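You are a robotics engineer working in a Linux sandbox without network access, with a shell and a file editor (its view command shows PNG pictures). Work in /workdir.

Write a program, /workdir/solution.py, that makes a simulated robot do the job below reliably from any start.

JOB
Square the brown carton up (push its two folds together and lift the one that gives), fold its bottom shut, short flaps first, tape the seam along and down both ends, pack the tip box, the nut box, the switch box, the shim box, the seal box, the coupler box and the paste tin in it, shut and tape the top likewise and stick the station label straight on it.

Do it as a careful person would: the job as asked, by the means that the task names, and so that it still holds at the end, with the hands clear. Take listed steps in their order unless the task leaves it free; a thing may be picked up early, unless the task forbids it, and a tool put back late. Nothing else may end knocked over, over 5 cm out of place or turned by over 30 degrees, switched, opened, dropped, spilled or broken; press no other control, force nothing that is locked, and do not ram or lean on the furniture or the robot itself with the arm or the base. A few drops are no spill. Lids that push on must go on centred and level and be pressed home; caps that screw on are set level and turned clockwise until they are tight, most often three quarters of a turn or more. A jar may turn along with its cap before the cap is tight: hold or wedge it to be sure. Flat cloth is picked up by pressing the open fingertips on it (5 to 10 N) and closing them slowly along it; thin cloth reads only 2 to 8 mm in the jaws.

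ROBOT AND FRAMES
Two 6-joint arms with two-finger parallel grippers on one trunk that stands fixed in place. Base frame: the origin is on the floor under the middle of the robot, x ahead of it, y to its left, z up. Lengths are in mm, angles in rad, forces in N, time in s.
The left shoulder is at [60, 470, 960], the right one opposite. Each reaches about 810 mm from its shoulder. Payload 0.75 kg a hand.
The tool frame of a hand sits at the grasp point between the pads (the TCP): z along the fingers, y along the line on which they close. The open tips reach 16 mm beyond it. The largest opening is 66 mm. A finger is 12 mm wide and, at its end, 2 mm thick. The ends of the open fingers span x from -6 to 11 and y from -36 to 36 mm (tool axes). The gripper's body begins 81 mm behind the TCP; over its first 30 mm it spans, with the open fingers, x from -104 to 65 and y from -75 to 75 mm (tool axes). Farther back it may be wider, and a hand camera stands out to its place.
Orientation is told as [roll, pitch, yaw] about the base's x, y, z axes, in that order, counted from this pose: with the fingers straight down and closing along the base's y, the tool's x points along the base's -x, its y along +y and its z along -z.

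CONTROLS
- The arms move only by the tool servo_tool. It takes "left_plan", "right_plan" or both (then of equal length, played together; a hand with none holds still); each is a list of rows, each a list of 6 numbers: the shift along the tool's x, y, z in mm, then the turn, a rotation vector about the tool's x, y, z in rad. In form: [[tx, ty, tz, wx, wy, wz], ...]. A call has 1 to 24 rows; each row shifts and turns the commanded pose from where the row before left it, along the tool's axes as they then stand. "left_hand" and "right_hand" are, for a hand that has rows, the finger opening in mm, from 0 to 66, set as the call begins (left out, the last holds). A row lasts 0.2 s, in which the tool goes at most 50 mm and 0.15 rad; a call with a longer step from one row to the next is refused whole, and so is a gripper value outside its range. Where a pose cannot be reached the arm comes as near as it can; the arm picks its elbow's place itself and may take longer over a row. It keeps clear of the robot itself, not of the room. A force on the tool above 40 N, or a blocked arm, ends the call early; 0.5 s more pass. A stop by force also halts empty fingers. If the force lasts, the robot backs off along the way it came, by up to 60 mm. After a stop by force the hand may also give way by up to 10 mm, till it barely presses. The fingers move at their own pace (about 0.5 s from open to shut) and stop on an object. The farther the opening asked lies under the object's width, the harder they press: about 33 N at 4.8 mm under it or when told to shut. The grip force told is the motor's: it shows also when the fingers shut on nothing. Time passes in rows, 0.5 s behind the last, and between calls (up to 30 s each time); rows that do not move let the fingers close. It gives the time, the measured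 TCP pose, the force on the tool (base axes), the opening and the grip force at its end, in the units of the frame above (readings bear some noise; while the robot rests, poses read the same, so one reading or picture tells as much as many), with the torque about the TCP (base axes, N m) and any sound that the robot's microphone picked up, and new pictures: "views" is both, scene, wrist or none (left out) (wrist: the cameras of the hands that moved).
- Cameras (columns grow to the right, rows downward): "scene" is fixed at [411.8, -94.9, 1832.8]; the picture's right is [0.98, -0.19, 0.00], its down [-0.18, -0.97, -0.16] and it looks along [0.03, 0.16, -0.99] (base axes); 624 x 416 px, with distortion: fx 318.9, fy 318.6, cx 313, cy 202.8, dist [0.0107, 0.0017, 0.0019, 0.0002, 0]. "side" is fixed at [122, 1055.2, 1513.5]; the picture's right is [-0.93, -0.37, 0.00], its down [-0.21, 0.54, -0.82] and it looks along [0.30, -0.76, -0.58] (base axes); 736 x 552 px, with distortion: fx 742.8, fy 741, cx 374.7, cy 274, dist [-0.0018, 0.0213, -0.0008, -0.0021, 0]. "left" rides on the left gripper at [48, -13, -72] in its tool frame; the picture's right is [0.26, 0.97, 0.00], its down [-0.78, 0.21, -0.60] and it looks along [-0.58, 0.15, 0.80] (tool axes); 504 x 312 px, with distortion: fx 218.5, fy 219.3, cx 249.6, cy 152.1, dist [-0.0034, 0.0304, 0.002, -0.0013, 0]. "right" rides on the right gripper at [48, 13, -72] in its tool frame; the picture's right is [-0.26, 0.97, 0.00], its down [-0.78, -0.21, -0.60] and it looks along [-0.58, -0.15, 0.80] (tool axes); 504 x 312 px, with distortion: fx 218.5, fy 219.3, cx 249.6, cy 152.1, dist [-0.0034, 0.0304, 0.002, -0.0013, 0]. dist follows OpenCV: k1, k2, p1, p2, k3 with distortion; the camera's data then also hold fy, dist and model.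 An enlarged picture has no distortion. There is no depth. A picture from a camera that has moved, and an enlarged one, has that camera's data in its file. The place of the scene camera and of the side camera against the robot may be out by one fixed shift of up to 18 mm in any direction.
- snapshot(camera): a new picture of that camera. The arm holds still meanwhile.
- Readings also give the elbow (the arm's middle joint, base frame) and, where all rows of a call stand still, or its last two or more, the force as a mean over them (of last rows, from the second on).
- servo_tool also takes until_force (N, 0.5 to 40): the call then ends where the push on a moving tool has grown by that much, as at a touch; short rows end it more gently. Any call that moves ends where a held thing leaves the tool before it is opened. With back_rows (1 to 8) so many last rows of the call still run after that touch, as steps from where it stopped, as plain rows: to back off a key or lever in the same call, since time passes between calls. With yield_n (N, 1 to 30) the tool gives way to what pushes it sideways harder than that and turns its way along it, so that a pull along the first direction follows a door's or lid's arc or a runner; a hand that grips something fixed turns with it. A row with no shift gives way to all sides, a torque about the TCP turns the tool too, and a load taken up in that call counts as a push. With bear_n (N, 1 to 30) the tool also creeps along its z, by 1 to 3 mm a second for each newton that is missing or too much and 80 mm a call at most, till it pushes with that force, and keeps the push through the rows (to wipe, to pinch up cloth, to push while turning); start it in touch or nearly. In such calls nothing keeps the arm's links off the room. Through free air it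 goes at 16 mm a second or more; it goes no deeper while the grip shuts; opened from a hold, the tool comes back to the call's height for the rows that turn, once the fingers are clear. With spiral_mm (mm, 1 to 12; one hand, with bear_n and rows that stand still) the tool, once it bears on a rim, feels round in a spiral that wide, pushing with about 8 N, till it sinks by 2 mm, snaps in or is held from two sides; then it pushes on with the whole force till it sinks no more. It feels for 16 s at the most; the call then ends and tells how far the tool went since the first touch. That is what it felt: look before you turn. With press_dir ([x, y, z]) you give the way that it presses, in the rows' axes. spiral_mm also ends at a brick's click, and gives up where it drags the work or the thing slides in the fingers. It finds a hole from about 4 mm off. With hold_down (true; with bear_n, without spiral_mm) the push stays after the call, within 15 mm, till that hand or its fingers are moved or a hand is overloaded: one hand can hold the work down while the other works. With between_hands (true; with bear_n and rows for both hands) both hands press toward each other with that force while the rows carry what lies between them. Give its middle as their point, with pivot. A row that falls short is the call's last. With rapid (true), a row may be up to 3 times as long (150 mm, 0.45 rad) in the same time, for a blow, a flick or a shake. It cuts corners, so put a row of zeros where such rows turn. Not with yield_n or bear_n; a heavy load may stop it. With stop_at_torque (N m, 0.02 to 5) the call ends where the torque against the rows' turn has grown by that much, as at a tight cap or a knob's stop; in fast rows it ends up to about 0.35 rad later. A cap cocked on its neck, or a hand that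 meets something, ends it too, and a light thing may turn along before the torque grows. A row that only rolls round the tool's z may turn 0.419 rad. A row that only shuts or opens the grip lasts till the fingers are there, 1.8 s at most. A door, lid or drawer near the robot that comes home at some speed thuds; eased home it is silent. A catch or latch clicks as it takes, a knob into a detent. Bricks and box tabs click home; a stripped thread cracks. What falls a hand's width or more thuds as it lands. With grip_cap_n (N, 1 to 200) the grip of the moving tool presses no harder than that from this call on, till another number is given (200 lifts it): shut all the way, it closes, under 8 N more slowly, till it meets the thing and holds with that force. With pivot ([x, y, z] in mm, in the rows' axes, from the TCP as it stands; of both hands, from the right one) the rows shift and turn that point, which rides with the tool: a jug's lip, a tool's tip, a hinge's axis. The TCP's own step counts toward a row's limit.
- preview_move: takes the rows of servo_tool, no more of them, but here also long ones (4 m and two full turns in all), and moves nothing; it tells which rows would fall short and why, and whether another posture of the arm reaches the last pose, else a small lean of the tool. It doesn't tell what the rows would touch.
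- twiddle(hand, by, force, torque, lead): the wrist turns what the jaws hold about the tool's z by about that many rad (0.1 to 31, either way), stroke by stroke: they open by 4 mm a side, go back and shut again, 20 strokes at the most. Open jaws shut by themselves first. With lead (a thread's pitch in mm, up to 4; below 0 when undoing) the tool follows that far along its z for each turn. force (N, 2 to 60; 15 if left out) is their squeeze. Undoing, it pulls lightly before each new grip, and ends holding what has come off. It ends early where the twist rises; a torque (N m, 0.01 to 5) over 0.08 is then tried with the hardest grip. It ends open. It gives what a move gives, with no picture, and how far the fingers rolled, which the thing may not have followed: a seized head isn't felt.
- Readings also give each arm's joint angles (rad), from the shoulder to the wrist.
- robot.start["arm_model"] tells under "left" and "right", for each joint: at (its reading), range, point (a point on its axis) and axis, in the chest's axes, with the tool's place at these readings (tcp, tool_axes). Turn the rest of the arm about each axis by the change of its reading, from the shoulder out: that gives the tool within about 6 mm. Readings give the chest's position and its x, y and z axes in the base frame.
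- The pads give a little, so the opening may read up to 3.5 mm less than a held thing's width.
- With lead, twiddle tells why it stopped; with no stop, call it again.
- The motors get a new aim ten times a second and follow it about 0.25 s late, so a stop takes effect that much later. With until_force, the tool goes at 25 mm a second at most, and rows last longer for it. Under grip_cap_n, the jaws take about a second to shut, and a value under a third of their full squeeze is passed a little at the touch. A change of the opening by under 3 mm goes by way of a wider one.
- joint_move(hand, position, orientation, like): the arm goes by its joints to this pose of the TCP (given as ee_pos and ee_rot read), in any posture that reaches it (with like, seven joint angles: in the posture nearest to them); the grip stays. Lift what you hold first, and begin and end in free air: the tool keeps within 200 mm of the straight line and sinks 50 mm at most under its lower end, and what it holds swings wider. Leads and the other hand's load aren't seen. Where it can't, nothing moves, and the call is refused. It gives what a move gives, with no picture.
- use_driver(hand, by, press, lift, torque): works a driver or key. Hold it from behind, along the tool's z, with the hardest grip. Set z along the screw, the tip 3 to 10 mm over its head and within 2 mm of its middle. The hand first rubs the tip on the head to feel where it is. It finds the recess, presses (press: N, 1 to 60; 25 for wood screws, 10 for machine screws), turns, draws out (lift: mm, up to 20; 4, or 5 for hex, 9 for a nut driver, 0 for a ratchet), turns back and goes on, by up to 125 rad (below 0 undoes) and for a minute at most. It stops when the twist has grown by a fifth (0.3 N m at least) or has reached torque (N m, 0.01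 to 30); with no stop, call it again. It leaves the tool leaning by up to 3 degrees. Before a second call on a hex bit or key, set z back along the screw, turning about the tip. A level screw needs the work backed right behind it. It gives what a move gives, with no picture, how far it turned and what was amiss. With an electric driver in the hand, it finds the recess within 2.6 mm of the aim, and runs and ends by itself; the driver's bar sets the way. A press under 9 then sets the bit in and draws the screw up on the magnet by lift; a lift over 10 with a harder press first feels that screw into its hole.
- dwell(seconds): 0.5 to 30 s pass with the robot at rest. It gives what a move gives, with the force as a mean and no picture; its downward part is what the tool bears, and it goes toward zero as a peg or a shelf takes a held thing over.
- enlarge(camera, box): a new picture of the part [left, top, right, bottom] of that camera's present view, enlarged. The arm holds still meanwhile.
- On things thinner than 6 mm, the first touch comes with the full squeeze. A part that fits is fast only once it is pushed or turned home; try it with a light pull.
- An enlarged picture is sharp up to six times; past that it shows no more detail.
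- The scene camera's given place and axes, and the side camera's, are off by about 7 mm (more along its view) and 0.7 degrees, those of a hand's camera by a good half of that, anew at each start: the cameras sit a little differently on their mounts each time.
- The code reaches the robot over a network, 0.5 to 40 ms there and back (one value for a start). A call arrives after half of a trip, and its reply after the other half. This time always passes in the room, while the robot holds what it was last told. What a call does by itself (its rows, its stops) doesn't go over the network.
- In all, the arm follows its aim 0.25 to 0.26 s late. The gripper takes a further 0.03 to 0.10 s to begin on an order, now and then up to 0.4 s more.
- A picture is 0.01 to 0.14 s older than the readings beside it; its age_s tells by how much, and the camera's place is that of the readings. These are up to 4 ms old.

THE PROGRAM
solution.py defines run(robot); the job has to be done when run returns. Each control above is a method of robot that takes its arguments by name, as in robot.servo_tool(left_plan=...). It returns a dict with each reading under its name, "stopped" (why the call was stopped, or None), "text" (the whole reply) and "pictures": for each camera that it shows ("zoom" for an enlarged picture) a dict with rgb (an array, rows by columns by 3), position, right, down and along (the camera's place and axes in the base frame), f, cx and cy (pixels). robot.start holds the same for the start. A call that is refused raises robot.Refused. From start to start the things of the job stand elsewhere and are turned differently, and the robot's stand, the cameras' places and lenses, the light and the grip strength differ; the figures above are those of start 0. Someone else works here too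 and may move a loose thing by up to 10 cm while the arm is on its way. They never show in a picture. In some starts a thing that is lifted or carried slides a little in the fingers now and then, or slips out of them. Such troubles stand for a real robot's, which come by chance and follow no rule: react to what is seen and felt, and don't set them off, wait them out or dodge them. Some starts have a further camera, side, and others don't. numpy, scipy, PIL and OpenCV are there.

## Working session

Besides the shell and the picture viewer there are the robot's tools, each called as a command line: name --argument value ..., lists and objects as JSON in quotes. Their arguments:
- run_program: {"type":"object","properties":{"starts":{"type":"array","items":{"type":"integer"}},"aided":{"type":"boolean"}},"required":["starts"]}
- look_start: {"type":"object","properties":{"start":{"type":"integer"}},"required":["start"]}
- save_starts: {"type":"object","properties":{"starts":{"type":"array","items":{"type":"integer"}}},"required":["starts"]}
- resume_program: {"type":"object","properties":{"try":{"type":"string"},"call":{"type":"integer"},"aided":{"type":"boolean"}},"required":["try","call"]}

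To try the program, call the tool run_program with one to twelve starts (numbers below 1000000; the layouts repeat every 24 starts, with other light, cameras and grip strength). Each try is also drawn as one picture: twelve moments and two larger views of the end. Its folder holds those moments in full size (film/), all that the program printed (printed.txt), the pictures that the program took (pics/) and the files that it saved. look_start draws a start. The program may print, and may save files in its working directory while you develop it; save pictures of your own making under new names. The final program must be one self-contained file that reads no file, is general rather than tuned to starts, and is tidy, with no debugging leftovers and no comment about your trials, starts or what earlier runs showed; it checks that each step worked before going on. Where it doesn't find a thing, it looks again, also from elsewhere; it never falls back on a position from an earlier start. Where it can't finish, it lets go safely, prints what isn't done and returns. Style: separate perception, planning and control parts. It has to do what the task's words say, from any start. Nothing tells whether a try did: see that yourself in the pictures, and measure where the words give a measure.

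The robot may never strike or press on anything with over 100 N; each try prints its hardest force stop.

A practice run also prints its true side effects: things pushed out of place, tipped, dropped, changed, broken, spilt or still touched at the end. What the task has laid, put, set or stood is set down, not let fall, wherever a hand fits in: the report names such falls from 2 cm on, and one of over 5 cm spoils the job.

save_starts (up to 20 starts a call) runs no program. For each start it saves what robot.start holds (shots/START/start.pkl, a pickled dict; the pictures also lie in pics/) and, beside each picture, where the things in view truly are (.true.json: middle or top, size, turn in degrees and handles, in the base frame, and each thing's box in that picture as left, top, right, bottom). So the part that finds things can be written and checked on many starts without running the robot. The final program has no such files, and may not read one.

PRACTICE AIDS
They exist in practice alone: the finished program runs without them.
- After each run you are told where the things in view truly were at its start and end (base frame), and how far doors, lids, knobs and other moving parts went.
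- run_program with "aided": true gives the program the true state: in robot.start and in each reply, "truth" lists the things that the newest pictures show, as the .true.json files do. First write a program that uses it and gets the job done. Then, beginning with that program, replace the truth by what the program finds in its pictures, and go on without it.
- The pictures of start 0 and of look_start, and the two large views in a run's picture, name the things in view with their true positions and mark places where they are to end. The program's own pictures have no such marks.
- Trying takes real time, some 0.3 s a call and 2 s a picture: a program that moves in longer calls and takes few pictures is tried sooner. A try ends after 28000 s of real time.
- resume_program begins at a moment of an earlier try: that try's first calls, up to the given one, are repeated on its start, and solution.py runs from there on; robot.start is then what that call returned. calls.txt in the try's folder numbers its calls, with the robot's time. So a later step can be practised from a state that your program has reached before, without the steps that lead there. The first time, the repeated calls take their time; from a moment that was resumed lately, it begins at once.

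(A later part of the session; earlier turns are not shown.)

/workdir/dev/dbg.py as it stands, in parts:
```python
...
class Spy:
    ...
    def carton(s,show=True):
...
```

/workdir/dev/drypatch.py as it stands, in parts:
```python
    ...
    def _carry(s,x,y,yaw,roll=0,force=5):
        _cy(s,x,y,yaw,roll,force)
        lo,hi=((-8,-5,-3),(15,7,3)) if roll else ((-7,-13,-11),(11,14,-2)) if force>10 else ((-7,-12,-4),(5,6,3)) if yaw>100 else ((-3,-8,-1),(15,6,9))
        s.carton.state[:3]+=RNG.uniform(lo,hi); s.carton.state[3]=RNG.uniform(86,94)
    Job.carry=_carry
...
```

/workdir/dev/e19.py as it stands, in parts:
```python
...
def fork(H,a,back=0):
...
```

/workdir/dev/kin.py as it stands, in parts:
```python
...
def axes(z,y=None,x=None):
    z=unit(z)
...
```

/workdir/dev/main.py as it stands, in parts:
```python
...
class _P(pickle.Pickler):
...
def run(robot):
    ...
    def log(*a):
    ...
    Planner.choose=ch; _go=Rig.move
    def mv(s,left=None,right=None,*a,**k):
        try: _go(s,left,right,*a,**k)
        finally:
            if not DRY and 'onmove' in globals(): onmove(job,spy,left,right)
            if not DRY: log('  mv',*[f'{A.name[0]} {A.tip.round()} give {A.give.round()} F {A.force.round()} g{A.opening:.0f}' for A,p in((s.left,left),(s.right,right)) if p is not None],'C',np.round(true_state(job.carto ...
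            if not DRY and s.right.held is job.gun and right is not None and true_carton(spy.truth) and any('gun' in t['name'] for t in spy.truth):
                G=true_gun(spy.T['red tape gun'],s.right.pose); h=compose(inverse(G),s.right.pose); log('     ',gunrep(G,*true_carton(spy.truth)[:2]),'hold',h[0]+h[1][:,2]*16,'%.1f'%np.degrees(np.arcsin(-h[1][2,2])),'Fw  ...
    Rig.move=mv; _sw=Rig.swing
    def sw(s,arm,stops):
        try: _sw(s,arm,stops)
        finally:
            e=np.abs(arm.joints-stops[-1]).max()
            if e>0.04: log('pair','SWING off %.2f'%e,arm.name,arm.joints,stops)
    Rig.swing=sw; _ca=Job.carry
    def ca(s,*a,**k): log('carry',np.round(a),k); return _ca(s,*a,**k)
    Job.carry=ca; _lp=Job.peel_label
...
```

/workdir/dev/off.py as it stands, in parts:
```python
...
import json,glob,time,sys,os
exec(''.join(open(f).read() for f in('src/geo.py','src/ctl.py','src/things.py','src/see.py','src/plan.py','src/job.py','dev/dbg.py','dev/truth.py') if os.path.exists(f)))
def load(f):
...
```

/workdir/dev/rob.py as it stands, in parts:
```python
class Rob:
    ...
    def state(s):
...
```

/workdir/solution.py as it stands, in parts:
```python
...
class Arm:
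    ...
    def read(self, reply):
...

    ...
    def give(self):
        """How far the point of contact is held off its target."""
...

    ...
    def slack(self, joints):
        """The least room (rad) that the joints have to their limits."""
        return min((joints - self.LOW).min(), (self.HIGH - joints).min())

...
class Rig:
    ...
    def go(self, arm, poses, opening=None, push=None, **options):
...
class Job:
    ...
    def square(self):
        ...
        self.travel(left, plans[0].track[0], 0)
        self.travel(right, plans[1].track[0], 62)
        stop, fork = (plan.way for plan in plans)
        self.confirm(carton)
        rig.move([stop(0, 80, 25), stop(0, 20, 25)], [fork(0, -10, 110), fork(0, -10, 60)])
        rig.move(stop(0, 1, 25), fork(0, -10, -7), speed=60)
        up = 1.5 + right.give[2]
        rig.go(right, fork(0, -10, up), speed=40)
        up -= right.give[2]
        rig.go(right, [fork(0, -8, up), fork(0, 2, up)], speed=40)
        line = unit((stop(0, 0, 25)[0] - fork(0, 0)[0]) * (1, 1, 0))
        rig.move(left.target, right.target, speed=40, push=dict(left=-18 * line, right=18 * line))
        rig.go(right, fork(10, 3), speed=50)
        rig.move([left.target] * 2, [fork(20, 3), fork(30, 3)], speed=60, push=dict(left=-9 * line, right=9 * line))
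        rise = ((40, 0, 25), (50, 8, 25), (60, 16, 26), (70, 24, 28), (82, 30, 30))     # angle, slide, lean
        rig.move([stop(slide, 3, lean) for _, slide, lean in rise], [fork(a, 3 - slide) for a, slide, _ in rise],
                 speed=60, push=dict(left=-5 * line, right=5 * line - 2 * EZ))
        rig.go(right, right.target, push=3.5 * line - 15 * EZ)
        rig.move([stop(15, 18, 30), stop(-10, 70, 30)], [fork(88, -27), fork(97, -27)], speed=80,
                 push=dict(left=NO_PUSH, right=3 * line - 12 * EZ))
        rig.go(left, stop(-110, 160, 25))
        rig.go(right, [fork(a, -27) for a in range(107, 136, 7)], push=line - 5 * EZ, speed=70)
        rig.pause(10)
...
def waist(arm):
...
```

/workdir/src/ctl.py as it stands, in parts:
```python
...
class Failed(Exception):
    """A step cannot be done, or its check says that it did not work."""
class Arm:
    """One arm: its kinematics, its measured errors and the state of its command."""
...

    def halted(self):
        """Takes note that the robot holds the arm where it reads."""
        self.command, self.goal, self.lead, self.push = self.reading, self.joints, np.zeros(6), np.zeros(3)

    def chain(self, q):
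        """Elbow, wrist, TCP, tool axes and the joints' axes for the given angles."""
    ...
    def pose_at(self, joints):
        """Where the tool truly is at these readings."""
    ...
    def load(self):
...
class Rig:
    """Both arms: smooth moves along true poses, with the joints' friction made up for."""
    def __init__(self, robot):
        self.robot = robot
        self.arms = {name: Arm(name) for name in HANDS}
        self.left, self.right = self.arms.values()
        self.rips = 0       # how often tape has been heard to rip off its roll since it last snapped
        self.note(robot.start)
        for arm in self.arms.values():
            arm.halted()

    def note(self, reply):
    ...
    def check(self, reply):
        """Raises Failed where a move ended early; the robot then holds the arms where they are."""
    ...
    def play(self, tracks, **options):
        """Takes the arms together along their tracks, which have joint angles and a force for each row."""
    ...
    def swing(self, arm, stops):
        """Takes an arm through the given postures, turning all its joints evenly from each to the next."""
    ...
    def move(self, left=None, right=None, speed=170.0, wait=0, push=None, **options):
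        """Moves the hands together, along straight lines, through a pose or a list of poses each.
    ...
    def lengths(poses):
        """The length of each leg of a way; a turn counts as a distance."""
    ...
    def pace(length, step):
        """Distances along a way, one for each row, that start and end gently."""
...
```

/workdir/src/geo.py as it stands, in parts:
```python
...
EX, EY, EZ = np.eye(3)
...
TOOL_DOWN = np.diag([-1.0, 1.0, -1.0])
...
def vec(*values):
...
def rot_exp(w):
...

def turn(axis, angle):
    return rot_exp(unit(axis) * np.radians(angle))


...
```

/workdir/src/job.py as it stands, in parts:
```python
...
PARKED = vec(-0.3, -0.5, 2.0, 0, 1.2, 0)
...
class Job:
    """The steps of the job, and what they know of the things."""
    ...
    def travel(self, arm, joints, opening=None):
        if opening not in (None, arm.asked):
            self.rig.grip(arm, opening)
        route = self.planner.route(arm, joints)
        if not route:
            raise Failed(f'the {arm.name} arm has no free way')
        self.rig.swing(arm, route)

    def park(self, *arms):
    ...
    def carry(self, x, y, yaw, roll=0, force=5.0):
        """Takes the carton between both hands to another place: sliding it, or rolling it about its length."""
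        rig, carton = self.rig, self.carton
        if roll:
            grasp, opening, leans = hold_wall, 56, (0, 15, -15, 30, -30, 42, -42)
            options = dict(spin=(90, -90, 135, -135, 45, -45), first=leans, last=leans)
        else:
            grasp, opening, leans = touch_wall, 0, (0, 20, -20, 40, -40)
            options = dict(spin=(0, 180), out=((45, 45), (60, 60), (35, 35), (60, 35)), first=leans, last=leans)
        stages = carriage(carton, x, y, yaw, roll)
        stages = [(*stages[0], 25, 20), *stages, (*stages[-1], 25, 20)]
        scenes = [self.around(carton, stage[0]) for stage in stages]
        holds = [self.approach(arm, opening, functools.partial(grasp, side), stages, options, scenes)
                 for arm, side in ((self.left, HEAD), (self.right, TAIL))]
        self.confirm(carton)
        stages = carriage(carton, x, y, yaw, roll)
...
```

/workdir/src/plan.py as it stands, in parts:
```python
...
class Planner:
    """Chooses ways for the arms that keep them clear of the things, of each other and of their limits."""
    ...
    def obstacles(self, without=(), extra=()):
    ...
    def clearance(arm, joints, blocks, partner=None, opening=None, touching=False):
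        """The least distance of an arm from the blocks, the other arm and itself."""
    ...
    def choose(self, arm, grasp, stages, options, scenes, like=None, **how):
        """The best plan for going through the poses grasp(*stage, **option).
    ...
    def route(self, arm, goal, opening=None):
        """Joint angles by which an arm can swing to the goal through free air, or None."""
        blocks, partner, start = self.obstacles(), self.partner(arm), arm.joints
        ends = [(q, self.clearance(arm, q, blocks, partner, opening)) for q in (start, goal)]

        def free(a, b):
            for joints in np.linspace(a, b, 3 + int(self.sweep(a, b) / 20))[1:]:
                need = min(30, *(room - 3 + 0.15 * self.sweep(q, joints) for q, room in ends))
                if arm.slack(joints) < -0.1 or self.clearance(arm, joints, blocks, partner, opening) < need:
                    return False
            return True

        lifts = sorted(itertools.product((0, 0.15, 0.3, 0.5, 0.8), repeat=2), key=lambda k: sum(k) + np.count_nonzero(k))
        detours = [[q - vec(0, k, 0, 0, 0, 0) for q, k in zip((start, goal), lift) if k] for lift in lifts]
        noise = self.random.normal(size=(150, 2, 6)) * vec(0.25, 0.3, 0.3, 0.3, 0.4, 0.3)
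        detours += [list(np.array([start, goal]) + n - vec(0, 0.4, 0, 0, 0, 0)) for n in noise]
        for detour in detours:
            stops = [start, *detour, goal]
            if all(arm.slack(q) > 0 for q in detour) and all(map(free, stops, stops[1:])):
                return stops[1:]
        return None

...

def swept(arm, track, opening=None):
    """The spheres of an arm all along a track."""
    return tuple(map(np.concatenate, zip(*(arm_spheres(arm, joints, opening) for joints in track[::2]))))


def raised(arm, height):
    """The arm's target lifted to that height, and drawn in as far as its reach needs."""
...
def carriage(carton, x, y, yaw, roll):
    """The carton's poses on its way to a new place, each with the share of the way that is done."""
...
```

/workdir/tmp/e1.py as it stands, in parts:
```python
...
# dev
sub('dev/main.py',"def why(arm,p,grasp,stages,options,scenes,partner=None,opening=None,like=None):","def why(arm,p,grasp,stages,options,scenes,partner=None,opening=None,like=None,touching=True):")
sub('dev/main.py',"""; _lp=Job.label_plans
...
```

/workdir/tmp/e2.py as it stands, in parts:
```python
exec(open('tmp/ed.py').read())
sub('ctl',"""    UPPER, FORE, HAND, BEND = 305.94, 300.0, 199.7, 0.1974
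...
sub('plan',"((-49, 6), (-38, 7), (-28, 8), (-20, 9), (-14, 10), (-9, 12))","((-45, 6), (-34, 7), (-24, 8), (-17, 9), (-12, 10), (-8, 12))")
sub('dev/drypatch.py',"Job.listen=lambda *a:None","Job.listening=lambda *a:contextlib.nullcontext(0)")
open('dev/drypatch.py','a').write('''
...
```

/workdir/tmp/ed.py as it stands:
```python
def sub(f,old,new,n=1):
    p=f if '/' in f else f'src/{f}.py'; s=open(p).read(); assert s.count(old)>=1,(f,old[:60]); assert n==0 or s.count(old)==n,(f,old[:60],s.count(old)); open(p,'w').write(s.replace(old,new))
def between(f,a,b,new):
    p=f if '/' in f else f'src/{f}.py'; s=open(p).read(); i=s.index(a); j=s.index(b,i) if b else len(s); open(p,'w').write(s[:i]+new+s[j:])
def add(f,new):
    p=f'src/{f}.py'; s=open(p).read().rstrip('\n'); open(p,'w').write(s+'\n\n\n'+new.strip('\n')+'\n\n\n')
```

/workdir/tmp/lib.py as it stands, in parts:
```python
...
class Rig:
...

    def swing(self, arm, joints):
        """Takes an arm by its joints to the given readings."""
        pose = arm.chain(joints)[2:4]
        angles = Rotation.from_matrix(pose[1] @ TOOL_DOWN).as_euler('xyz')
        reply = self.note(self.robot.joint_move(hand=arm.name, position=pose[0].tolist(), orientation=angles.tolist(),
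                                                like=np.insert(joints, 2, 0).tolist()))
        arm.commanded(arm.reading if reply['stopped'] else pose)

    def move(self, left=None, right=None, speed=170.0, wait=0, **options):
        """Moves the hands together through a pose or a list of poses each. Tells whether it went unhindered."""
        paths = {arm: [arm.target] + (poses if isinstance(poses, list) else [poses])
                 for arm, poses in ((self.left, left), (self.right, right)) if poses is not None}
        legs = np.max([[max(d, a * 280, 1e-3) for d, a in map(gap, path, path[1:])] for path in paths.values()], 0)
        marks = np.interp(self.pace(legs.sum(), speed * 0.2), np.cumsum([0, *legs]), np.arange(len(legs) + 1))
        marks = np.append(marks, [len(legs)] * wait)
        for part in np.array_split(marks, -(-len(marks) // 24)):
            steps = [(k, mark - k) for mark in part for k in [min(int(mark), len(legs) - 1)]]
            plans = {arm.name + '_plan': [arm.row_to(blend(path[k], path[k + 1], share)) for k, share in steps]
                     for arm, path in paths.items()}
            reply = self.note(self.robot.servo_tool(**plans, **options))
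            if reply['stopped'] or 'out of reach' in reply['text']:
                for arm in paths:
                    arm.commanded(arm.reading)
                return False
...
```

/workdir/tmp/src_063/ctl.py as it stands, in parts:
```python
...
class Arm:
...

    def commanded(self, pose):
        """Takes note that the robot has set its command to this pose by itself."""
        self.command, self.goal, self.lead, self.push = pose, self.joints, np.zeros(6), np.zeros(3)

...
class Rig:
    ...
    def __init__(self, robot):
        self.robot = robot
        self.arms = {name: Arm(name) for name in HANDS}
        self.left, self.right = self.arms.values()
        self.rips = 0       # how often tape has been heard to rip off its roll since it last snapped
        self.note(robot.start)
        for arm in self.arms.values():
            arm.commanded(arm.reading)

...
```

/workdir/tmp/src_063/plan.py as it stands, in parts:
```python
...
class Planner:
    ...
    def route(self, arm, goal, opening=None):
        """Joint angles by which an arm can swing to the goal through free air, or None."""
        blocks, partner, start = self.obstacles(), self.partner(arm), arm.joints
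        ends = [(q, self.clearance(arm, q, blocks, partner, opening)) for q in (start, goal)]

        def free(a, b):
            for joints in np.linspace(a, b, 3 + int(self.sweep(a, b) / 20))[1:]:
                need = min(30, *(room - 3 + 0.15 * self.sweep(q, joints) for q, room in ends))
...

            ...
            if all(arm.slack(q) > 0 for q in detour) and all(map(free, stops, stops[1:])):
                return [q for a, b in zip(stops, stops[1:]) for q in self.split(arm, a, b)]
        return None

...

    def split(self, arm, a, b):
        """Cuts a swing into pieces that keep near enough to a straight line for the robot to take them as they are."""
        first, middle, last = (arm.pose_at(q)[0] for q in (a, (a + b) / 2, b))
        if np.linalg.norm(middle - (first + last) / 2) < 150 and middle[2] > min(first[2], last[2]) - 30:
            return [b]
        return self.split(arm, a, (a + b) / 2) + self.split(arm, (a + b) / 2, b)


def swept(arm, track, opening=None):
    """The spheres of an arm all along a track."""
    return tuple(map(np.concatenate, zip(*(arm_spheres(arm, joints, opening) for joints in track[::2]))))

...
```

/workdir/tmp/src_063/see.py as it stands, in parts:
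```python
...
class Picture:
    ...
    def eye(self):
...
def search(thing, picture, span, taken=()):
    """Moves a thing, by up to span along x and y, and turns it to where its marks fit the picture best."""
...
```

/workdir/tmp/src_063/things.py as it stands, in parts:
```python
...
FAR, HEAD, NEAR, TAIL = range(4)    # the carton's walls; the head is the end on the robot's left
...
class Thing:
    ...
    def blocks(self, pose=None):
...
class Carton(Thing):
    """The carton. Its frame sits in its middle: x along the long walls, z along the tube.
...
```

```bash
cd /workdir && python3 - <<'E'
exec(open('tmp/ed.py').read())
sub('ctl','''        """The least room (rad) that the joints have to their limits."""
        return min((joints - self.LOW).min(), (self.HIGH - joints).min())''','''        """The least room (rad) that the joints have to their limits, and the wrist to the axis of the waist."""
        ahead = np.sin(joints[..., 1] + self.BEND) + np.sin(joints[..., 1] + joints[..., 2])
        return min((joints - self.LOW).min(), (self.HIGH - joints).min(), ahead.min() - 0.25)''')
E
cat > mc <<'E'
#!/bin/bash
# mc from to : Monte-Carlo dry runs
cp solution.py tmp/sol_mc.py
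seq $1 $2 | OMP_NUM_THREADS=1 OPENBLAS_NUM_THREADS=1 xargs -P2 -I{} sh -c 'L=$(( {} % 13 )); [ $L = 12 ] && L=13; echo "seed {} $(SOL=tmp/sol_mc.py SEED={} ./dry $L 2>&1 | sed -E "s/carry [^;]*; //g; s/pair 0\.[4-9][^;]*; //; s/[0-9]+ [lr]0\.[23][0-9] [a-z_]*; //g; s/pair DRAG[^;]*; //g; s/15 l-0.19 pick_good; //g" | cut -c1-420)"' | grep -v "^seed [0-9]* [0-9]*: OK"
E
chmod +x mc; sed -i "s|open('solution.py').read(),'solution.py'|open(os.environ.get('SOL','solution.py')).read(),'solution.py'|" dry; ./mk; time ./mc 0 25
```

```text
seed 1 1: FAST JOINT left [428.5 221.2 887. ] [ 0.  -0.   0.1 -0.6 -0.1  0.5]
FAST JOINT left [449.3 386.4 941.6] [ 0.  -0.   0.  -0.8  0.1  0.8]
FAST JOINT left [443.8 392.4 952.5] [ 0.  -0.   0.   1.   0.1 -1. ]
OK t=1086 real=33
seed 3 3: 9 r-0.25 touch_wall; FAST JOINT right [ 595.7 -446.8 1029.2] [-0.  -0.1  0.  -0.8  0.1  0.9]
FAST JOINT right [ 438.5 -276.3 1104.7] [-0.   0.   0.1  0.8 -0.2 -0.9]
pair SWING off 0.04 right [ 0.5  0.2  2.3 -1.2 -0.8  0.6] [array([ 0.7, -0.3,  1.5,  0.1,  1.7, -0.1]), array([ 0.4, -0.3,  2.5, -1. , -0.6,  0.6]), array([ 0.5,  0.2,  2.3, -1.2, -0.8,  0.7])]; FAST JOINT right [ 536.1 -224.3  926.2] [-0.   0.  -0.   0.5  0.  -0.6]
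FAST JOINT right [ 544.5 -233.   926.3] [-0.   0.  -0.  -1.2  0.1  1. ]
pair SWING off 0.05 right [ 0.4  0.3  1.3  0.   1.6 -2.4] [array([ 0.4,  0.3,  1.3,  0. ,  1.6, -2.4])]; pair SWING off 0.05 right [ 0.4  0.5  1.9 -2.2  0.3 -0.7] [array([ 0.4,  0.5,  1.9, -2.1,  0.3, -0.8])]; pair SWING off 0.05 right [ 0.9  0.   2.7 -1.4  1.  -2.2] [array([ 0.9,  0. ,  2.8, -1.4,  1. , -2.3])]; OK t=1059 real=28
seed 2 2: FAST JOINT right [ 521.6 -144.7 1191. ] [-0.1 -0.   0.  -0.9  0.1  0.8]
FAST JOINT right [ 523.4 -166.6 1193.3] [-0.1 -0.   0.   0.7  0.1 -0.8]
FAST JOINT right [ 366.1 -397.8  803.3] [-0.  -0.   0.   0.9 -0.  -0.8]
FAST JOINT right [ 495.9 -426.8 1005. ] [ 0.   0.  -0.  -1.6  0.1  1.5]
FAST JOINT right [ 502.8 -419.3 1005.3] [ 0.   0.  -0.   1.5  0.  -1.6]
OK t=1087 real=33
seed 4 4: 9 r-0.32 touch_wall; FAST JOINT right [ 596.5 -447.6 1030.9] [-0.  -0.1  0.  -0.6  0.1  0.7]
FAST JOINT right [ 413.7 -183.8 1044.9] [ 0.  -0.   0.1 -0.9 -0.1  0.8]
FAST JOINT right [ 390.5 -180.3 1024.3] [ 0.  -0.   0.1  1.3 -0.1 -1.4]
FAST JOINT right [ 540.6 -208.   890.7] [-0.   0.  -0.   1.1  0.1 -1.3]
FAST JOINT right [ 548.  -218.5  884.8] [-0.   0.  -0.  -1.5  0.1  1.4]
pair SWING off 0.05 right [ 0.4  0.3  1.2  0.   1.6 -2.4] [array([ 0.4,  0.4,  1.2,  0. ,  1.6, -2.4])]; pair SWING off 0.10 right [-0.4 -0.3  2.9  2.   0.5 -0.9] [array([ 0.5, -0. ,  1.9, -1.8,  0.5, -1. ]), array([-0.4, -0.3,  2.9,  1.9,  0.5, -0.8])]; pair SWING off 2.00 right [-0.3 -0.5  2.7  1.3  0.4 -0.1] [array([ 1.1,  0.7,  1. ,  2.3, -1.6,  0.2])]; FAIL 24 sticking the label on Exception('limit right [ 468.2
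seed 5 5: FAST JOINT right [ 490.2 -234.2  865.5] [-0.   0.  -0.1  0.6 -0.1 -0.6]
OK t=1066 real=36
seed 7 7: FAST JOINT right [ 406.7 -261.2  893.7] [ 0.  -0.   0.  -0.7  0.1  0.6]
FAST JOINT right [ 409.6 -271.8  892. ] [ 0.  -0.   0.   0.5  0.1 -0.7]
OK t=1063 real=32
seed 8 8: FAST JOINT right [ 411.  -227.9  866.9] [ 0.   0.   0.   0.5  0.1 -0.7]
OK t=1044 real=29
seed 10 10: 15 l-0.20 pick_good; 15 l-0.20 pick_good; OK t=1070 real=29
seed 11 11: 23 r-0.09 pick_gun; OK t=1065 real=27
seed 12 13: FAST JOINT left [ 303.4  -16.6 1297.8] [-0.   0.  -0.  -1.1  0.1  1. ]
FAST JOINT left [ 303.8  -16.6 1308.5] [-0.   0.  -0.   0.9  0.1 -0.9]
FAST JOINT right [ 403.7 -437.3 1118.7] [ 0.  -0.  -0.   0.8 -0.  -0.6]
OK t=1091 real=30
seed 14 1: FAST JOINT left [428.5 221.2 887. ] [ 0.  -0.   0.1 -0.6 -0.1  0.5]
FAST JOINT left [ 490.3  438.1 1011.3] [ 0.1 -0.1  0.   0.8  0.1 -0.9]
FAST JOINT left [ 466.3  428.  1014.4] [ 0.1 -0.1  0.  -0.6  0.1  0.6]
OK t=1067 real=22
seed 15 2: FAST JOINT right [ 521.6 -144.7 1191. ] [-0.1 -0.   0.  -0.9  0.1  0.8]
FAST JOINT right [ 523.4 -166.6 1193.3] [-0.1 -0.   0.   0.7  0.1 -0.8]
OK t=1099 real=26
seed 16 3: FAST JOINT right [ 560.5 -193.  1031.1] [-0.   0.   0.  -0.9 -0.1  0.7]
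FAST JOINT right [ 560.2 -196.5 1016.8] [-0.   0.   0.   0.6 -0.1 -0.8]
FAST JOINT right [ 595.8 -446.9 1030.5] [-0.  -0.1  0.  -0.6  0.1  0.7]
pair SWING off 0.05 right [ 0.3  0.3  1.3  0.   1.6 -2.4] [array([ 0.3,  0.3,  1.3,  0. ,  1.6, -2.4])]; OK t=1106 real=29
seed 17 4: FAST JOINT right [ 625.7 -198.3 1028.1] [-0.   0.  -0.1 -0.8 -0.1  0.7]
FAST JOINT right [ 630.8 -180.7 1024.5] [-0.   0.  -0.1  1.  -0.1 -1.1]
FAST JOINT right [ 390.  -182.4 1023.1] [ 0.  -0.   0.1  0.7 -0.1 -0.8]
FAST JOINT right [ 546.2 -206.7  940. ] [-0.   0.  -0.   0.8  0.1 -0.9]
FAST JOINT right [ 554.5 -216.6  938.9] [-0.   0.  -0.  -1.1  0.1  1. ]
pair SWING off 0.05 right [ 0.4  0.3  1.2  0.   1.6 -2.4] [array([ 0.4,  0.4,  1.2,  0. ,  1.6, -2.4])]; pair SWING off 0.07 right [-0.4 -0.3  2.9  2.   0.5 -0.9] [array([ 0.5, -0. ,  1.9, -1.8,  0.4, -1. ]), array([-0.4, -0.3,  2.9,  1.9,  0.5, -0.8])]; FAST JOINT right [ 472.  -471.7 1008.6] [ 0.1  0.1 -0.1  1.2 -0.1 -1.2]
FAST JOINT right [ 494.9 -462.3 1021.8] [ 0.1  0.1 -0.1 -1.5 -0.1  1.5]
OK t=1052 real=32
seed 18 5: FAST JOINT left [505.3 279.5 964.4] [-0.   0.   0.  -0.9 -0.1  0.9]
FAST JOINT left [507.2 276.3 963.4] [-0.   0.   0.   0.6 -0.1 -0.6]
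FAIL 19 turning the carton to the tape gun Failed('the carton stands too far off') line ['present:1705'] call 392
seed 19 6: FAST JOINT right [ 451.3 -175.6 1014.4] [-0.   0.  -0.   1.1 -0.1 -1. ]
FAST JOINT right [ 449.  -166.  1012.8] [-0.   0.  -0.  -1.3 -0.1  1.4]
OK t=1080 real=32
seed 23 10: FAST JOINT right [ 615.7  -92.9 1195.1] [ 0.  -0.   0.   1.2  0.1 -1.1]
FAST JOINT right [ 612.8  -95.9 1190.4] [ 0.  -0.   0.  -1.1  0.1  1.2]
FAST JOINT left [ 303.2  -10.5 1292.4] [-0.   0.  -0.  -1.2  0.1  1.1]
FAST JOINT left [ 303.7  -10.7 1303.1] [-0.   0.  -0.   0.9  0.1 -1. ]
pair SWING off 0.79 left [ 1.4 -0.4  2.4  2.3 -0.1 -1.6] [array([ 1.4, -0.4,  2.2,  2.7, -0.3, -1.4]), array([ 1.4, -0.4,  2.4,  2.1,  0. , -1.7]), array([ 1.2,  0.4,  2. ,  2.2, -0.4, -1.7])]; FAIL 19 turning the carton to the tape gun Exception('limit left [ 123.8   87.8 1054.3] [ 1.4 -0.4  2.4  3.2 -0.  -2.9]') line ['present:1702', '_carry:15', 'ca:2267'] call 377
seed 25 13: FAST JOINT right [ 397.6 -405.  1121.8] [ 0.  -0.  -0.   0.9 -0.  -0.8]
OK t=1087 real=35
real	6m54.523s
user	13m31.427s
sys	0m2.412s
```

```bash
cd /workdir && python3 - <<'E'
exec(open('tmp/ed.py').read())
between('ctl',"    def swing(self, arm, stops):","    def move(",'''    def swing(self, arm, stops):
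        """Takes an arm through the given postures, turning all its joints evenly from each to the next."""
        track = []
        for start, end in zip([arm.goal, *stops], stops):
            eighths = self.lengths([arm.pose_at(joints) for joints in np.linspace(start, end, 9)])
            length = max(8 * eighths.max(), 200 * np.abs(end - start).max())
            track += [(start + (end - start) * done / length, arm.push)
                      for done in self.pace(length, 38 - 25 * arm.load)]
        self.play({arm: track})
        if np.abs(arm.joints - arm.goal).max() > 0.3:
            arm.goal = arm.joints
            raise Failed(f'the {arm.name} arm has taken another posture')

''')
E
cat > dev/e31.py <<'E'
def run(robot):
    rig=Rig(robot); R=rig.right; pl=Planner(rig.arms.values())
    rig.move(raised(rig.left,1100),raised(R,1100)); rig.swing(rig.left,[PARKED]); rig.swing(R,[PARKED])
    rng=np.random.default_rng(2)
    def glide(q):
        q0=R.joints
        try: rig.swing(R,[q]); e=''
        except Failed as f: e=str(f)[-30:]
        print('dq4 %.1f q5 %.2f %.2f'%(q[3]-q0[3],q0[4],q[4]),'err %.2f'%np.abs(R.joints-q).max(),e)
    for k in range(24):
        while True:
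            q=rng.uniform([0,-.3,1.2,-2.7,.05,-2.7],[.8,.2,2.1,2.7,.4,2.7]); q[4]*=np.sign(R.joints[4])*(1 if k%4==3 else -1)
            if abs(q[3]-R.joints[3])>1.5 and all(pl.clearance(R,x,pl.obstacles(extra=[(vec(600,0,800),np.eye(3),vec(400,900,60)),(vec(800,0,900),np.eye(3),vec(150,260,160))]))>30 for x in np.linspace(R.joints,q,20)): break
        glide(q)
E
./mk e31.py
```

```text
(no output)
```

run_program --starts '[50]' --aided true

```text
start 50: the program ran to its end; ended at 159 s after 42 calls; force stops 0; side effects: none; picture: runs/066_start50/film.png
truly, at the start (base frame, mm): brown carton middle [379.0, 104.0, 742.0], turned -77.0 degrees; tip box middle [273.0, 320.0, 756.0], turned -83.0 degrees; brown carton inside top [336.0, 94.0, 828.0], turned -77.0 degrees; nut box middle [281.0, 405.0, 758.0], turned -92.0 degrees; switch box middle [383.0, 299.0, 754.0], turned -83.0 degrees; shim box middle [359.0, 402.0, 751.0], turned -85.0 degrees; seal box middle [475.0, 345.0, 755.0], turned -87.0 degrees; coupler box middle [474.0, 448.0, 755.0], turned -100.0 degrees; paste tin middle [553.0, 299.0, 757.0], turned -118.0 degrees; station label middle [495.0, -450.0, 815.0], turned -77.0 degrees; brown carton front bottom flap middle [288.0, 83.0, 742.0], turned to 0.0 degrees (shut 90.0, open 0.0); brown carton left bottom flap middle [284.0, 118.0, 749.0], turned to 0.0 degrees (shut 90.0, open 0.0); brown carton back bottom flap middle [325.0, -82.0, 752.0], turned to 0.0 degrees (shut 90.0, open 0.0); brown carton left wall middle [372.0, 138.0, 749.0], turned to 2.0 degrees (shut 90.0, open 0.0); brown carton back wall middle [416.0, -62.0, 752.0], turned to 178.0 degrees (shut 90.0, open 0.0); brown carton front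 top flap middle [471.0, 124.0, 742.0], turned to 0.0 degrees (shut 90.0, open 0.0)
truly, at the end (base frame, mm): brown carton middle [379.0, 104.0, 742.0], turned -77.0 degrees; tip box middle [273.0, 320.0, 756.0], turned -83.0 degrees; brown carton inside top [336.0, 94.0, 828.0], turned -77.0 degrees; nut box middle [281.0, 405.0, 758.0], turned -92.0 degrees; switch box middle [383.0, 299.0, 754.0], turned -83.0 degrees; shim box middle [359.0, 402.0, 751.0], turned -85.0 degrees; seal box middle [475.0, 345.0, 755.0], turned -87.0 degrees; coupler box middle [474.0, 448.0, 755.0], turned -100.0 degrees; paste tin middle [553.0, 299.0, 757.0], turned -118.0 degrees; station label middle [495.0, -450.0, 815.0], turned -77.0 degrees
truly, parts that move: brown carton front bottom flap turns from 90 (shut) to 0 (open) degrees: 0 at the start, 0 to 0 on the way, 0 at the end; brown carton left bottom flap turns from 90 (shut) to 0 (open) degrees: 0 at the start, 0 to 0 on the way, 0 at the end; brown carton back bottom flap turns from 90 (shut) to 0 (open) degrees: 0 at the start, 0 to 0 on the way, 0 at the end; brown carton left wall turns from 90 (shut) to 0 (open) degrees: 2 at the start, 2 to 2 on the way, 2 at the end; brown carton back wall turns from 90 (shut) to 0 (open) degrees: 178 at the start, 178 to 178 on the way, 178 at the end; brown carton front top flap turns from 90 (shut) to 0 (open) degrees: 0 at the start, 0 to 0 on the way, 0 at the end; brown carton back top flap turns from 90 (shut) to 0 (open) degrees: 0 at the start, 0 to 0 on the way, 0 at the end; brown carton right top flap turns from 90 (shut) to 0 (open) degrees: -0 at the start, -0 to -0 on the way, -0 at the end
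dq4 -2.2 q5 1.20 -0.26 err 0.06 
dq4 3.0 q5 -0.27 0.25 err 0.07 
dq4 -1.8 q5 0.26 -0.23 err 1.28 ove ended early (out of reach)
dq4 -2.5 q5 0.01 0.06 err 3.07  arm has taken another posture
dq4 -2.1 q5 -0.06 0.37 err 0.03 
dq4 2.9 q5 0.37 -0.09 err 1.26 ove ended early (out of reach)
dq4 -3.2 q5 0.02 -0.19 err 0.10 
dq4 5.0 q5 -0.17 -0.07 err 0.17 
dq4 -4.0 q5 -0.07 0.21 err 0.03 
dq4 2.0 q5 0.22 -0.30 err 1.92 ove ended early (out of reach)
dq4 3.0 q5 -0.01 0.09 err 0.05 
dq4 -2.5 q5 0.10 0.29 err 0.04 
dq4 1.8 q5 0.29 -0.36 err 0.03 
dq4 -2.7 q5 -0.36 0.07 err 0.02 
dq4 2.9 q5 0.07 -0.37 err 0.03 
dq4 -2.6 q5 -0.37 -0.21 err 0.03 
dq4 3.0 q5 -0.23 0.27 err 2.05 ove ended early (out of reach)
dq4 1.7 q5 -0.01 0.14 err 0.10 
dq4 -3.0 q5 0.14 -0.20 err 0.05 
dq4 2.7 q5 -0.20 -0.13 err 0.06 
dq4 -2.7 q5 -0.12 0.11 err 0.06 
dq4 3.7 q5 0.12 -0.17 err 0.02 
dq4 -2.2 q5 -0.17 0.13 err 0.04 
dq4 -1.8 q5 0.13 0.33 err 0.02
```

```bash
cd /workdir && python3 - <<'E'
exec(open('tmp/ed.py').read())
between('ctl',"    def swing(self, arm, stops):","    def move(",'''    def swing(self, arm, joints):
        """Takes an arm to a posture by the robot's own joint move, unless that is refused or the load is heavy."""
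        pose = arm.chain(joints)[2:4]
        if arm.load < 0.3:
            with contextlib.suppress(self.robot.Refused):
                reply = self.note(self.robot.joint_move(hand=arm.name, position=pose[0].tolist(),
                                                        orientation=euler(pose[1] @ TOOL_DOWN),
                                                        like=np.insert(joints, 2, 0).tolist()))
                arm.commanded(pose)
                return self.check(reply)
        return self.glide(arm, joints)

    def glide(self, arm, joints):
        """Takes an arm to a posture by servo rows that turn all its joints evenly."""
        start = arm.goal
        eighths = self.lengths([arm.pose_at(q) for q in np.linspace(start, joints, 9)])
        length = max(8 * eighths.max(), 200 * np.abs(joints - start).max())
        self.play({arm: [(start + (joints - start) * done / length, arm.push) for done in self.pace(length, 28)]})
        if np.abs(arm.joints - joints).max() > 0.3:
            arm.commanded(arm.command)
            raise Failed(f'the {arm.name} arm has taken another posture')

''')
sub('ctl','''    def halted(self):
        """Takes note that the robot holds the arm where it reads."""
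        self.command, self.goal, self.lead, self.push = self.reading, self.joints, np.zeros(6), np.zeros(3)''','''    def commanded(self, pose):
        """Takes note that the robot has set its command to this pose by itself."""
        self.command, self.goal, self.lead, self.push = pose, self.joints, np.zeros(6), np.zeros(3)''')
sub('ctl',"arm.halted()","arm.commanded(arm.reading)",2)
sub('geo','''def turn(axis''','''def euler(axes):
    """Roll, pitch and yaw (rad) of a turn."""
    yaw = np.arctan2(axes[1, 0], axes[0, 0])
    rest = rot_exp(-EZ * yaw) @ axes
    return [float(a) for a in (np.arctan2(-rest[1, 2], rest[1, 1]), np.arctan2(-rest[2, 0], rest[0, 0]), yaw)]


def turn(axis''')
sub('plan',"return stops[1:]","return [q for a, b in zip(stops, stops[1:]) for q in self.split(arm, a, b)]")
sub('plan',"\n\n\ndef swept",'''

    def split(self, arm, a, b):
        """Cuts a swing into pieces that keep near enough to a straight line for the robot to take them as they are."""
        first, middle, last = (arm.pose_at(q)[0] for q in (a, (a + b) / 2, b))
        if np.linalg.norm(middle - (first + last) / 2) < 150 and middle[2] > min(first[2], last[2]) - 30:
            return [b]
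        return self.split(arm, a, (a + b) / 2) + self.split(arm, (a + b) / 2, b)


def swept''')
sub('job',"        self.rig.swing(arm, route)\n","        for stop in route:\n            self.rig.swing(arm, stop)\n")
between('dev/main.py',"    Rig.move=mv; _sw=Rig.swing","    def ca(",'''    Rig.move=mv; _sw=Rig.glide
    def sw(s,arm,q):
        q0=arm.joints
        try: _sw(s,arm,q)
        finally: log('  glide',arm.name,q0,q,arm.joints-q)
    Rig.glide=sw; _ca=Job.carry
''')
G={}; exec(open('src/geo.py').read(),G)
import numpy as np
from scipy.spatial.transform import Rotation as R
print(max(np.abs(R.from_euler('xyz',G['euler'](M)).as_matrix()-M).max() for M in [*R.random(200).as_matrix(),R.from_euler('xyz',[.3,np.pi/2,1]).as_matrix()]))
E
./mk; cat > tmp/t1.py <<'E'
import pickle,sys
exec(''.join(open(f'src/{f}.py').read() for f in('geo','ctl','things','see','plan','job')))
np.set_printoptions(precision=2,suppress=True)
L,R=Arm('left'),Arm('right')
for a in (L,R): a.joints=a.goal=PARKED; a.opening=0
pl=Planner([L,R])
for st in ((446,-67,154),(456,-55,158),(456,-40,158),(450,-45,150),(460,-70,156)):
    c=Carton(); c.state[:]=*st,90,0,90,90,90,90; pl.things=[c]
    stages=carriage(c,432,20,92,0); stages=[(*stages[0],25,20),*stages,(*stages[-1],25,20)]
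    sc=[pl.obstacles([c],c.blocks(s[0])) for s in stages]
    leans=(0,20,-20,40,-40,55,70)
    p=pl.choose(R,functools.partial(touch_wall,TAIL),stages,dict(spin=(0,180),out=((45,45),(60,60),(35,35),(60,35),(25,35)),first=leans,last=leans),sc,opening=0)
    print(st,'%.2f'%p.score,p.way and p.way.keywords)
E
python3 tmp/t1.py; grep -h "plan right.*touch_wall" runs/06[23]*/dev.txt | sed -E 's/.*plan right ([-0-9.]*).*\{(.*)\}.*/\2/' | sort | uniq -c | sort -rn | head
```

```text
5.551115123125783e-16
(446, -67, 154) 0.48 {'spin': 180, 'out': (35, 35), 'first': 55, 'last': 0}
(456, -55, 158) 0.22 {'spin': 180, 'out': (35, 35), 'first': 70, 'last': 0}
(456, -40, 158) 0.21 {'spin': 180, 'out': (35, 35), 'first': 70, 'last': 0}
(450, -45, 150) 0.58 {'spin': 0, 'out': (45, 45), 'first': 55, 'last': 0}
(460, -70, 156) 0.26 {'spin': 180, 'out': (35, 35), 'first': 55, 'last': 0}
     17 'spin': 180, 'out': (45, 45), 'first': 0, 'last': 40
     17 'spin': 0, 'out': (45, 45), 'first': 40, 'last': 0
     12 'spin': 0, 'out': (35, 35), 'first': 0, 'last': 20
     10 'spin': 180, 'out': (35, 35), 'first': 0, 'last': 40
      4 'spin': 180, 'out': (35, 35), 'first': 40, 'last': 0
      3 'spin': 180, 'out': (35, 35), 'first': 0, 'last': 20
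      2 'spin': 180, 'out': (45, 45), 'first': 20, 'last': 40
      2 'spin': 180, 'out': (35, 35), 'first': 20, 'last': 20
      2 'spin': 0, 'out': (60, 60), 'first': 0, 'last': 40
      1 'spin': 0, 'out': (45, 45), 'first': 0, 'last': 40
```

```bash
cd /workdir && python3 - <<'E'
exec(open('tmp/ed.py').read())
sub('job',"touch_wall, 0, (0, 20, -20, 40, -40)","touch_wall, 0, (0, 20, -20, 40, -40, 55, 70)")
sub('dev/drypatch.py',"        _cy(s,x,y,yaw,roll,force)\n","        k=1 if roll else min(1,0.3+abs(yaw-s.carton.state[2])/50); _cy(s,x,y,yaw,roll,force)\n")
sub('dev/drypatch.py',"s.carton.state[:3]+=RNG.uniform(lo,hi); s.carton.state[3]","s.carton.state[:3]+=k*RNG.uniform(lo,hi); s.carton.state[3]")
E
./mk; ./mc 0 77 > tmp/mc.txt 2>&1 &
sleep 570; cat tmp/mc.txt | wc -l
```

```text
0
```

```bash
cd /workdir && for i in $(seq 57); do pgrep -f "xargs -P2" >/dev/null || break; sleep 10; done; cat tmp/mc.txt
```

```text
(no output)
```

```bash
cd /workdir && for i in $(seq 57); do pgrep -x xargs >/dev/null || break; sleep 10; done; cat tmp/mc.txt
```

```text
seed 10 10: 15 l-0.20 pick_good; 15 l-0.20 pick_good; OK t=900 real=34
seed 11 11: 23 r-0.09 pick_gun; OK t=883 real=34
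seed 31 5: FAIL 2 standing it on its top Failed('the right arm has no free way') line ['stand:1737', '_carry:15', 'ca:2294'] call 78
seed 30 4: 8 r-0.08 carry_gun; OK t=883 real=36
seed 44 5: 19 l0.16 touch_wall; OK t=934 real=56
seed 45 6: 8 r0.14 carry_gun; OK t=896 real=45
seed 57 5: 19 l0.10 touch_wall; FAST JOINT left [320.7  88.5 833.4] [ 0.1  0.  -0.   1.  -0.1 -0.9]
FAST JOINT left [318.8  78.8 831.3] [ 0.1  0.  -0.  -0.8 -0.2  0.9]
OK t=910 real=45
seed 74 9: 19 l0.11 touch_wall; OK t=905 real=38
```

```bash
cd /workdir && grep -n -m1 -B22 -A6 "PRINT While squar" runs/063_start53/dev.txt | cut -c1-210 | sed -E 's/ +/ /g; s/\. / /g' | grep -v plan
```

```text
82-[96 117s] mv l [ 341 558 1066.] give [-1 0 -3.] F [-1 -1 -2.] g0 C [387 38 111 2 90 nan nan 0 nan]
83-[98 120s] mv r [379 37 845.] give [2 1 2.] F [ 4 5 -4.] g62 C [387 38 111 2 90 nan 0 0 nan]
84-[100 122s] see carton True 0.94 170 [379.3 38.6 110.5 2 90 0 0 0 0 ] ERR [-7.7 0.2 -0.1 0 0.2 nan 0 nan nan]
85-[101 126s] mv l [337 253 760.] give [-1 -1 -0.] F [1 0 2.] g0 r [ 443 -134 810.] give [-1 0 -1.] F [-1 -0 3.] g62 C [387 38 111 2 90 nan 0 nan nan]
86-[102 128s] mv l [336 252 741.] give [-1 -2 0.] F [-4 3 7.] g0 r [ 443 -129 751.] give [-2 6 7.] F [-10 -5 16.] g62 C [387 38 111 2 90 nan 0 nan -0.]
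87-[103 129s] mv r [ 444 -134 758.] give [-1 1 -1.] F [ 6 4 -6.] g62 C [387 38 111 2 90 nan 0 nan -0.]
88-[104 130s] mv r [ 441 -124 761.] give [ 1 -0 -0.] F [-8 -6 2.] g62 C [387 39 111 2 90 nan 0 nan -0.]
89-[105 132s] mv l [327 238 743.] give [-11 -16 2.] F [0 0 2.] g0 r [398 -79 762.] give [-42 44 1.] F [-2 -2 2.] g62 C [389 31 109 2 90 nan nan nan -0.]
90-[106 133s] mv r [396 -74 784.] give [-43 46 2.] F [ 8 7 -5.] g62 C [389 31 109 2 90 nan nan nan -0.]
91-[107 135s] mv l [329 242 742.] give [ -9 -11 1.] F [-2 2 2.] g0 r [411 -78 844.] give [-21 25 2.] F [ 2 1 -5.] g62 C [389 31 109 2 90 nan 0 nan nan]
92-[108 138s] mv l [348 219 746.] give [-0 -6 3.] F [-4 2 8.] g0 r [386 -5 926.] give [-13 12 -1.] F [-8 -9 -2.] g62 C [393 15 108 2 90 0 0 nan nan]
93-[109 140s] mv r [388 -7 925.] give [-11 9 -3.] F [1 1 3.] g62 C [393 15 108 2 90 0 0 nan nan]
94-[110 141s] mv l [334 263 810.] give [ 0 0 -0.] F [ 5 -2 -4.] g0 r [373 25 917.] give [-11 0 -11.] F [-8 -9 -1.] g62 C [393 15 108 2 90 0 0 nan nan]
95-[111 144s] mv l [300 357 899.] give [ 1 1 -1.] F [ 1 -2 -6.] g0 C [393 14 108 2 90 nan nan 0 nan]
96-[112 146s] mv r [348 114 881.] give [-3 0 -5.] F [-4 -6 2.] g62 C [393 15 108 2 90 0 0 nan nan]
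97-[114 159s] mv r [390 4 920.] give [-2 -1 -9.] F [12 12 -1.] g62 C [393 14 108 2 90 nan nan 0 -0.]
98-[115 162s] mv r [408 -32 999.] give [ 2 -0 1.] F [ 3 3 -4.] g62 C [393 14 108 2 90 nan nan 0 -0.]
99-[118 162s] see carton False 0.47 76 [368.1 79.1 110.5 90 90 0 0 0 0 ] ERR [-25.4 64.6 2.9 88 0 nan nan 0 0 ]
100:[118] PRINT While squaring the carton up: the carton did not stay open
101-[119 164s] mv l [302 357 903.] give [3 0 3.] F [ 2 -0 -2.] g0 C [393 14 108 2 90 nan nan 0 -0.]
102-[120 166s] mv l [302 357 903.] give [3 0 3.] F [ 1 -1 -3.] g14 C [393 14 108 2 90 nan nan 0 -0.]
103-[121 166s] mv r [ 407 -32 1001.] give [ 2 -1 3.] F [ 3 3 -2.] g62 C [393 14 108 2 90 nan nan 0 -0.]
104-[124 166s] see carton True 0.62 134 [385.8 14.7 107.6 2 90 0 0 0 0 ] ERR [-7.6 0.2 -0 0 -0 nan nan 0 0 ]
```

```bash
cd /workdir && python3 - <<'E'
import re,glob,numpy as np
for d in sorted(glob.glob('runs/06[23]_*')):
    L=open(d+'/dev.txt').read().split('STEP 1 ')[1].split('STEP 2')[0].split('\n')
    L=[l for l in L if ' mv ' in l and re.search(r' r \[',l) and 'g62' in l]
    i=[k for k,l in enumerate(L) if 'mv l' in l][1]
    out=[]
    for l in L[i:i+6]:
        m=re.search(r' r \[(.*?)\] give \[(.*?)\].*C \[(.*?)\]',l); t,g,c=[np.array(x.split(),float) for x in m.groups()]
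        out.append('%d/%d'%(t[2]-740,c[3]))
    print(d[-2:],*out,end=' | ')
E
```

```text
13 9/2 17/2 18/2 190/86 190/86 148/135 | 25 9/2 17/2 17/2 191/86 190/86 190/98 | 26 9/2 15/2 18/2 189/86 190/86 189/98 | 27 10/2 17/2 18/2 191/87 190/87 189/99 | 28 8/2 16/2 17/2 190/88 149/135 190/96 | 30 9/2 17/2 18/2 190/86 256/93 | 31 9/2 15/2 21/2 190/87 190/87 188/100 | 32 11/2 19/2 20/2 191/86 150/135 191/96 | 33 8/2 17/2 17/2 190/86 189/86 149/135 | 34 10/2 17/2 19/2 191/87 152/135 192/96 | 35 8/2 15/2 17/2 189/86 149/135 190/96 | 36 9/2 15/2 20/2 190/87 190/86 148/135 | 28 9/2 17/2 19/2 191/88 149/135 190/96 | 48 9/2 16/2 17/2 191/87 191/96 259/93 | 49 9/2 16/2 18/2 190/87 149/135 190/96 | 50 10/2 17/2 19/2 190/86 148/135 190/95 | 51 9/2 15/2 20/2 190/86 189/85 150/135 | 53 11/2 18/2 21/2 22/2 44/2 104/2 | 54 10/2 18/2 18/2 191/87 190/87 151/135 | 55 10/2 18/2 19/2 191/88 257/93 | 56 11/2 17/2 21/2 191/87 191/87 150/135 | 57 8/2 14/2 19/2 188/84 188/85 189/97 | 58 11/2 17/2 20/2 192/86 191/86 259/93 | 59 9/2 16/2 19/2 190/86 189/84 147/135 | 
```

```bash
cd /workdir && python3 - <<'E'
import re,glob,numpy as np
for d in sorted(glob.glob('runs/06[23]_*')):
    L=open(d+'/dev.txt').read().split('STEP 1 ')[1].split('STEP 2')[0].split('\n')
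    L=[l for l in L if ' mv ' in l and re.search(r' r \[',l)]
    i=[k for k,l in enumerate(L) if 'mv l' in l][2]
    out=[]
    for l in L[i:i+3]:
        m=re.search(r' r \[(.*?)\] give \[(.*?)\].* g(\d+) C \[(.*?)\]',l); t,g,o,c=[np.array(x.split(),float) for x in m.groups()]
        out.append('%d,%d/%d'%(t[2]-740,np.linalg.norm(g),c[3]))
    print(d[-2:],*out,end=' | ')
E
```

```text
13 16,2/2 38,6/9 105,4/32 | 25 15,3/2 37,7/9 106,6/32 | 26 17,3/2 40,5/9 105,4/31 | 27 17,2/2 40,4/9 106,5/32 | 28 17,1/2 40,3/10 107,6/33 | 30 18,1/2 38,5/9 106,7/32 | 31 19,2/2 39,6/8 104,3/30 | 32 19,1/2 39,4/9 105,6/31 | 33 16,1/2 38,7/9 104,3/32 | 34 19,1/2 39,5/8 105,4/31 | 35 17,3/2 39,5/10 106,5/32 | 36 18,2/2 37,7/8 103,3/31 | 28 18,1/2 40,4/9 105,5/32 | 48 18,1/2 38,5/9 106,5/32 | 49 18,2/2 38,6/9 105,5/31 | 50 18,2/2 39,5/9 106,6/31 | 51 18,4/2 38,8/8 107,7/32 | 53 22,60/2 44,63/2 104,32/2 | 54 18,1/2 39,5/9 105,5/31 | 55 18,2/2 39,5/9 105,3/31 | 56 19,2/2 39,5/8 105,5/31 | 57 18,4/2 37,9/8 104,4/31 | 58 19,3/2 38,5/8 105,6/31 | 59 18,2/2 41,4/9 106,4/32 | 
```

```bash
cd /workdir && python3 - <<'E'
exec(open('tmp/ed.py').read())
sub('job',"""        up -= right.give[2]
        rig.go(right, [fork(0, -8, up), fork(0, 2, up)], speed=40)""","""        rig.go(right, fork(0, 2, up), speed=40)""")
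sub('job',"""right=18 * line))
""","""right=18 * line))
        if (right.give - left.give) @ line > 40:
            raise Failed('the fingers have slipped off a fold')
""")
E
./mk final; awk 'length>120{print FILENAME":"FNR": "$0}' src/*.py; python3 -m pyflakes solution.py 2>&1 | head; python3 - <<'E'
import re,collections
s=open('/workdir/solution.py').read()
c=collections.Counter(re.findall(r'[A-Za-z_]\w*',s))
print([n for n in re.findall(r'(?:def|class) (\w+)',s)+re.findall(r'\b([A-Z][A-Z_]+)\b',s)+re.findall(r'self\.(\w+)',s) if c[n]==1])
E
python3 - <<'E'
import re,glob,numpy as np
o=[]
for d in sorted(glob.glob('/workdir/runs/06[23]_*')):
    L=open(d+'/dev.txt').read().split('STEP 1 ')[1].split('STEP 2')[0].split('\n')
    l=[l for l in L if 'mv l' in l and re.search(r' r \[',l)][2]
    g=[np.array(x.split(),float) for x in re.findall(r'give \[(.*?)\]',l)]; o.append(int(np.linalg.norm(g[0]-g[1])))
print(o)
E
```

```text
src/job.py:532:         if np.linalg.norm(self.gun.middle - self.gun_place.middle) < 22 and gap(self.gun.pose, self.gun_place.pose)[1] < 0.2:
src/plan.py:140:         lifts = sorted(itertools.product((0, 0.15, 0.3, 0.5, 0.8), repeat=2), key=lambda k: sum(k) + np.count_nonzero(k))
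src/plan.py:190:         postures = arm.postures(tip_at(place, aim(toward * arm.sign, down, roll * arm.sign), (-70, -12 * arm.sign, 250)))
python3.13: No module named pyflakes
['TCP']
[3, 6, 5, 2, 4, 2, 3, 3, 4, 3, 5, 4, 5, 3, 6, 4, 7, 67, 2, 3, 3, 7, 6, 4]
```

```bash
cd /workdir && cat > helper <<'E'
#!/usr/bin/env python3
# helper RUNNO.. : things that moved on the table, with the step
import pickle,sys,glob,re,numpy as np
for d in sorted(sum((glob.glob(f'runs/{a}_*') for a in sys.argv[1:]),[])):
    L=pickle.load(open(d+'/log.pkl','rb')); P={}; S=[(int(a),int(b)) for a,b in re.findall(r'\[(\d+) \d+s\] STEP (\d+)',open(d+'/dev.txt').read())]; out=[]
    st=lambda i:[b for a,b in S if a<=i][-1]
    for i,r in enumerate(L):
        for t in r.get('truth',[]):
            n=t['name']
            if 'carton' in n or n=='station label': continue
            c=np.array(t['centre'])
            if n in P and np.linalg.norm(c-P[n][1])>5 and abs(P[n][1][2]-c[2])<1.5 and c[2]<780 and (c[1]>180 or 'gun' in n or 'feeder' in n):
                q=[x for x in L[:i+1] if 'left_ee_pos' in x][-1]
                out.append(f"{n.split()[-2]} {st(P[n][0])}-{st(i)} {np.linalg.norm(c-P[n][1]):.0f}mm d{min(np.linalg.norm(c-q[h+'_ee_pos']) for h in('left','right')):.0f}")
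            P[n]=(i,c)
    out=[o for o in out if not re.match(r'tape (8-8|23-23) \d{1}mm',o)]
    if out: print(d[5:],'; '.join(out))
E
chmod +x helper; ./helper 062 063
```

```text
062_start13 label 1-8 18mm d280; nut 12-12 47mm d95; nut 12-12 5mm d98; nut 12-12 45mm d127
062_start30 coupler 16-16 23mm d56
062_start34 tip 11-11 97mm d104; seal 15-15 22mm d32
063_start53 tip 0-0 22mm d103; tip 0-0 8mm d184; tape 1-2 5mm d182
063_start57 shim 14-14 7mm d83
063_start58 seal 15-15 24mm d32; label 18-23 17mm d282
```

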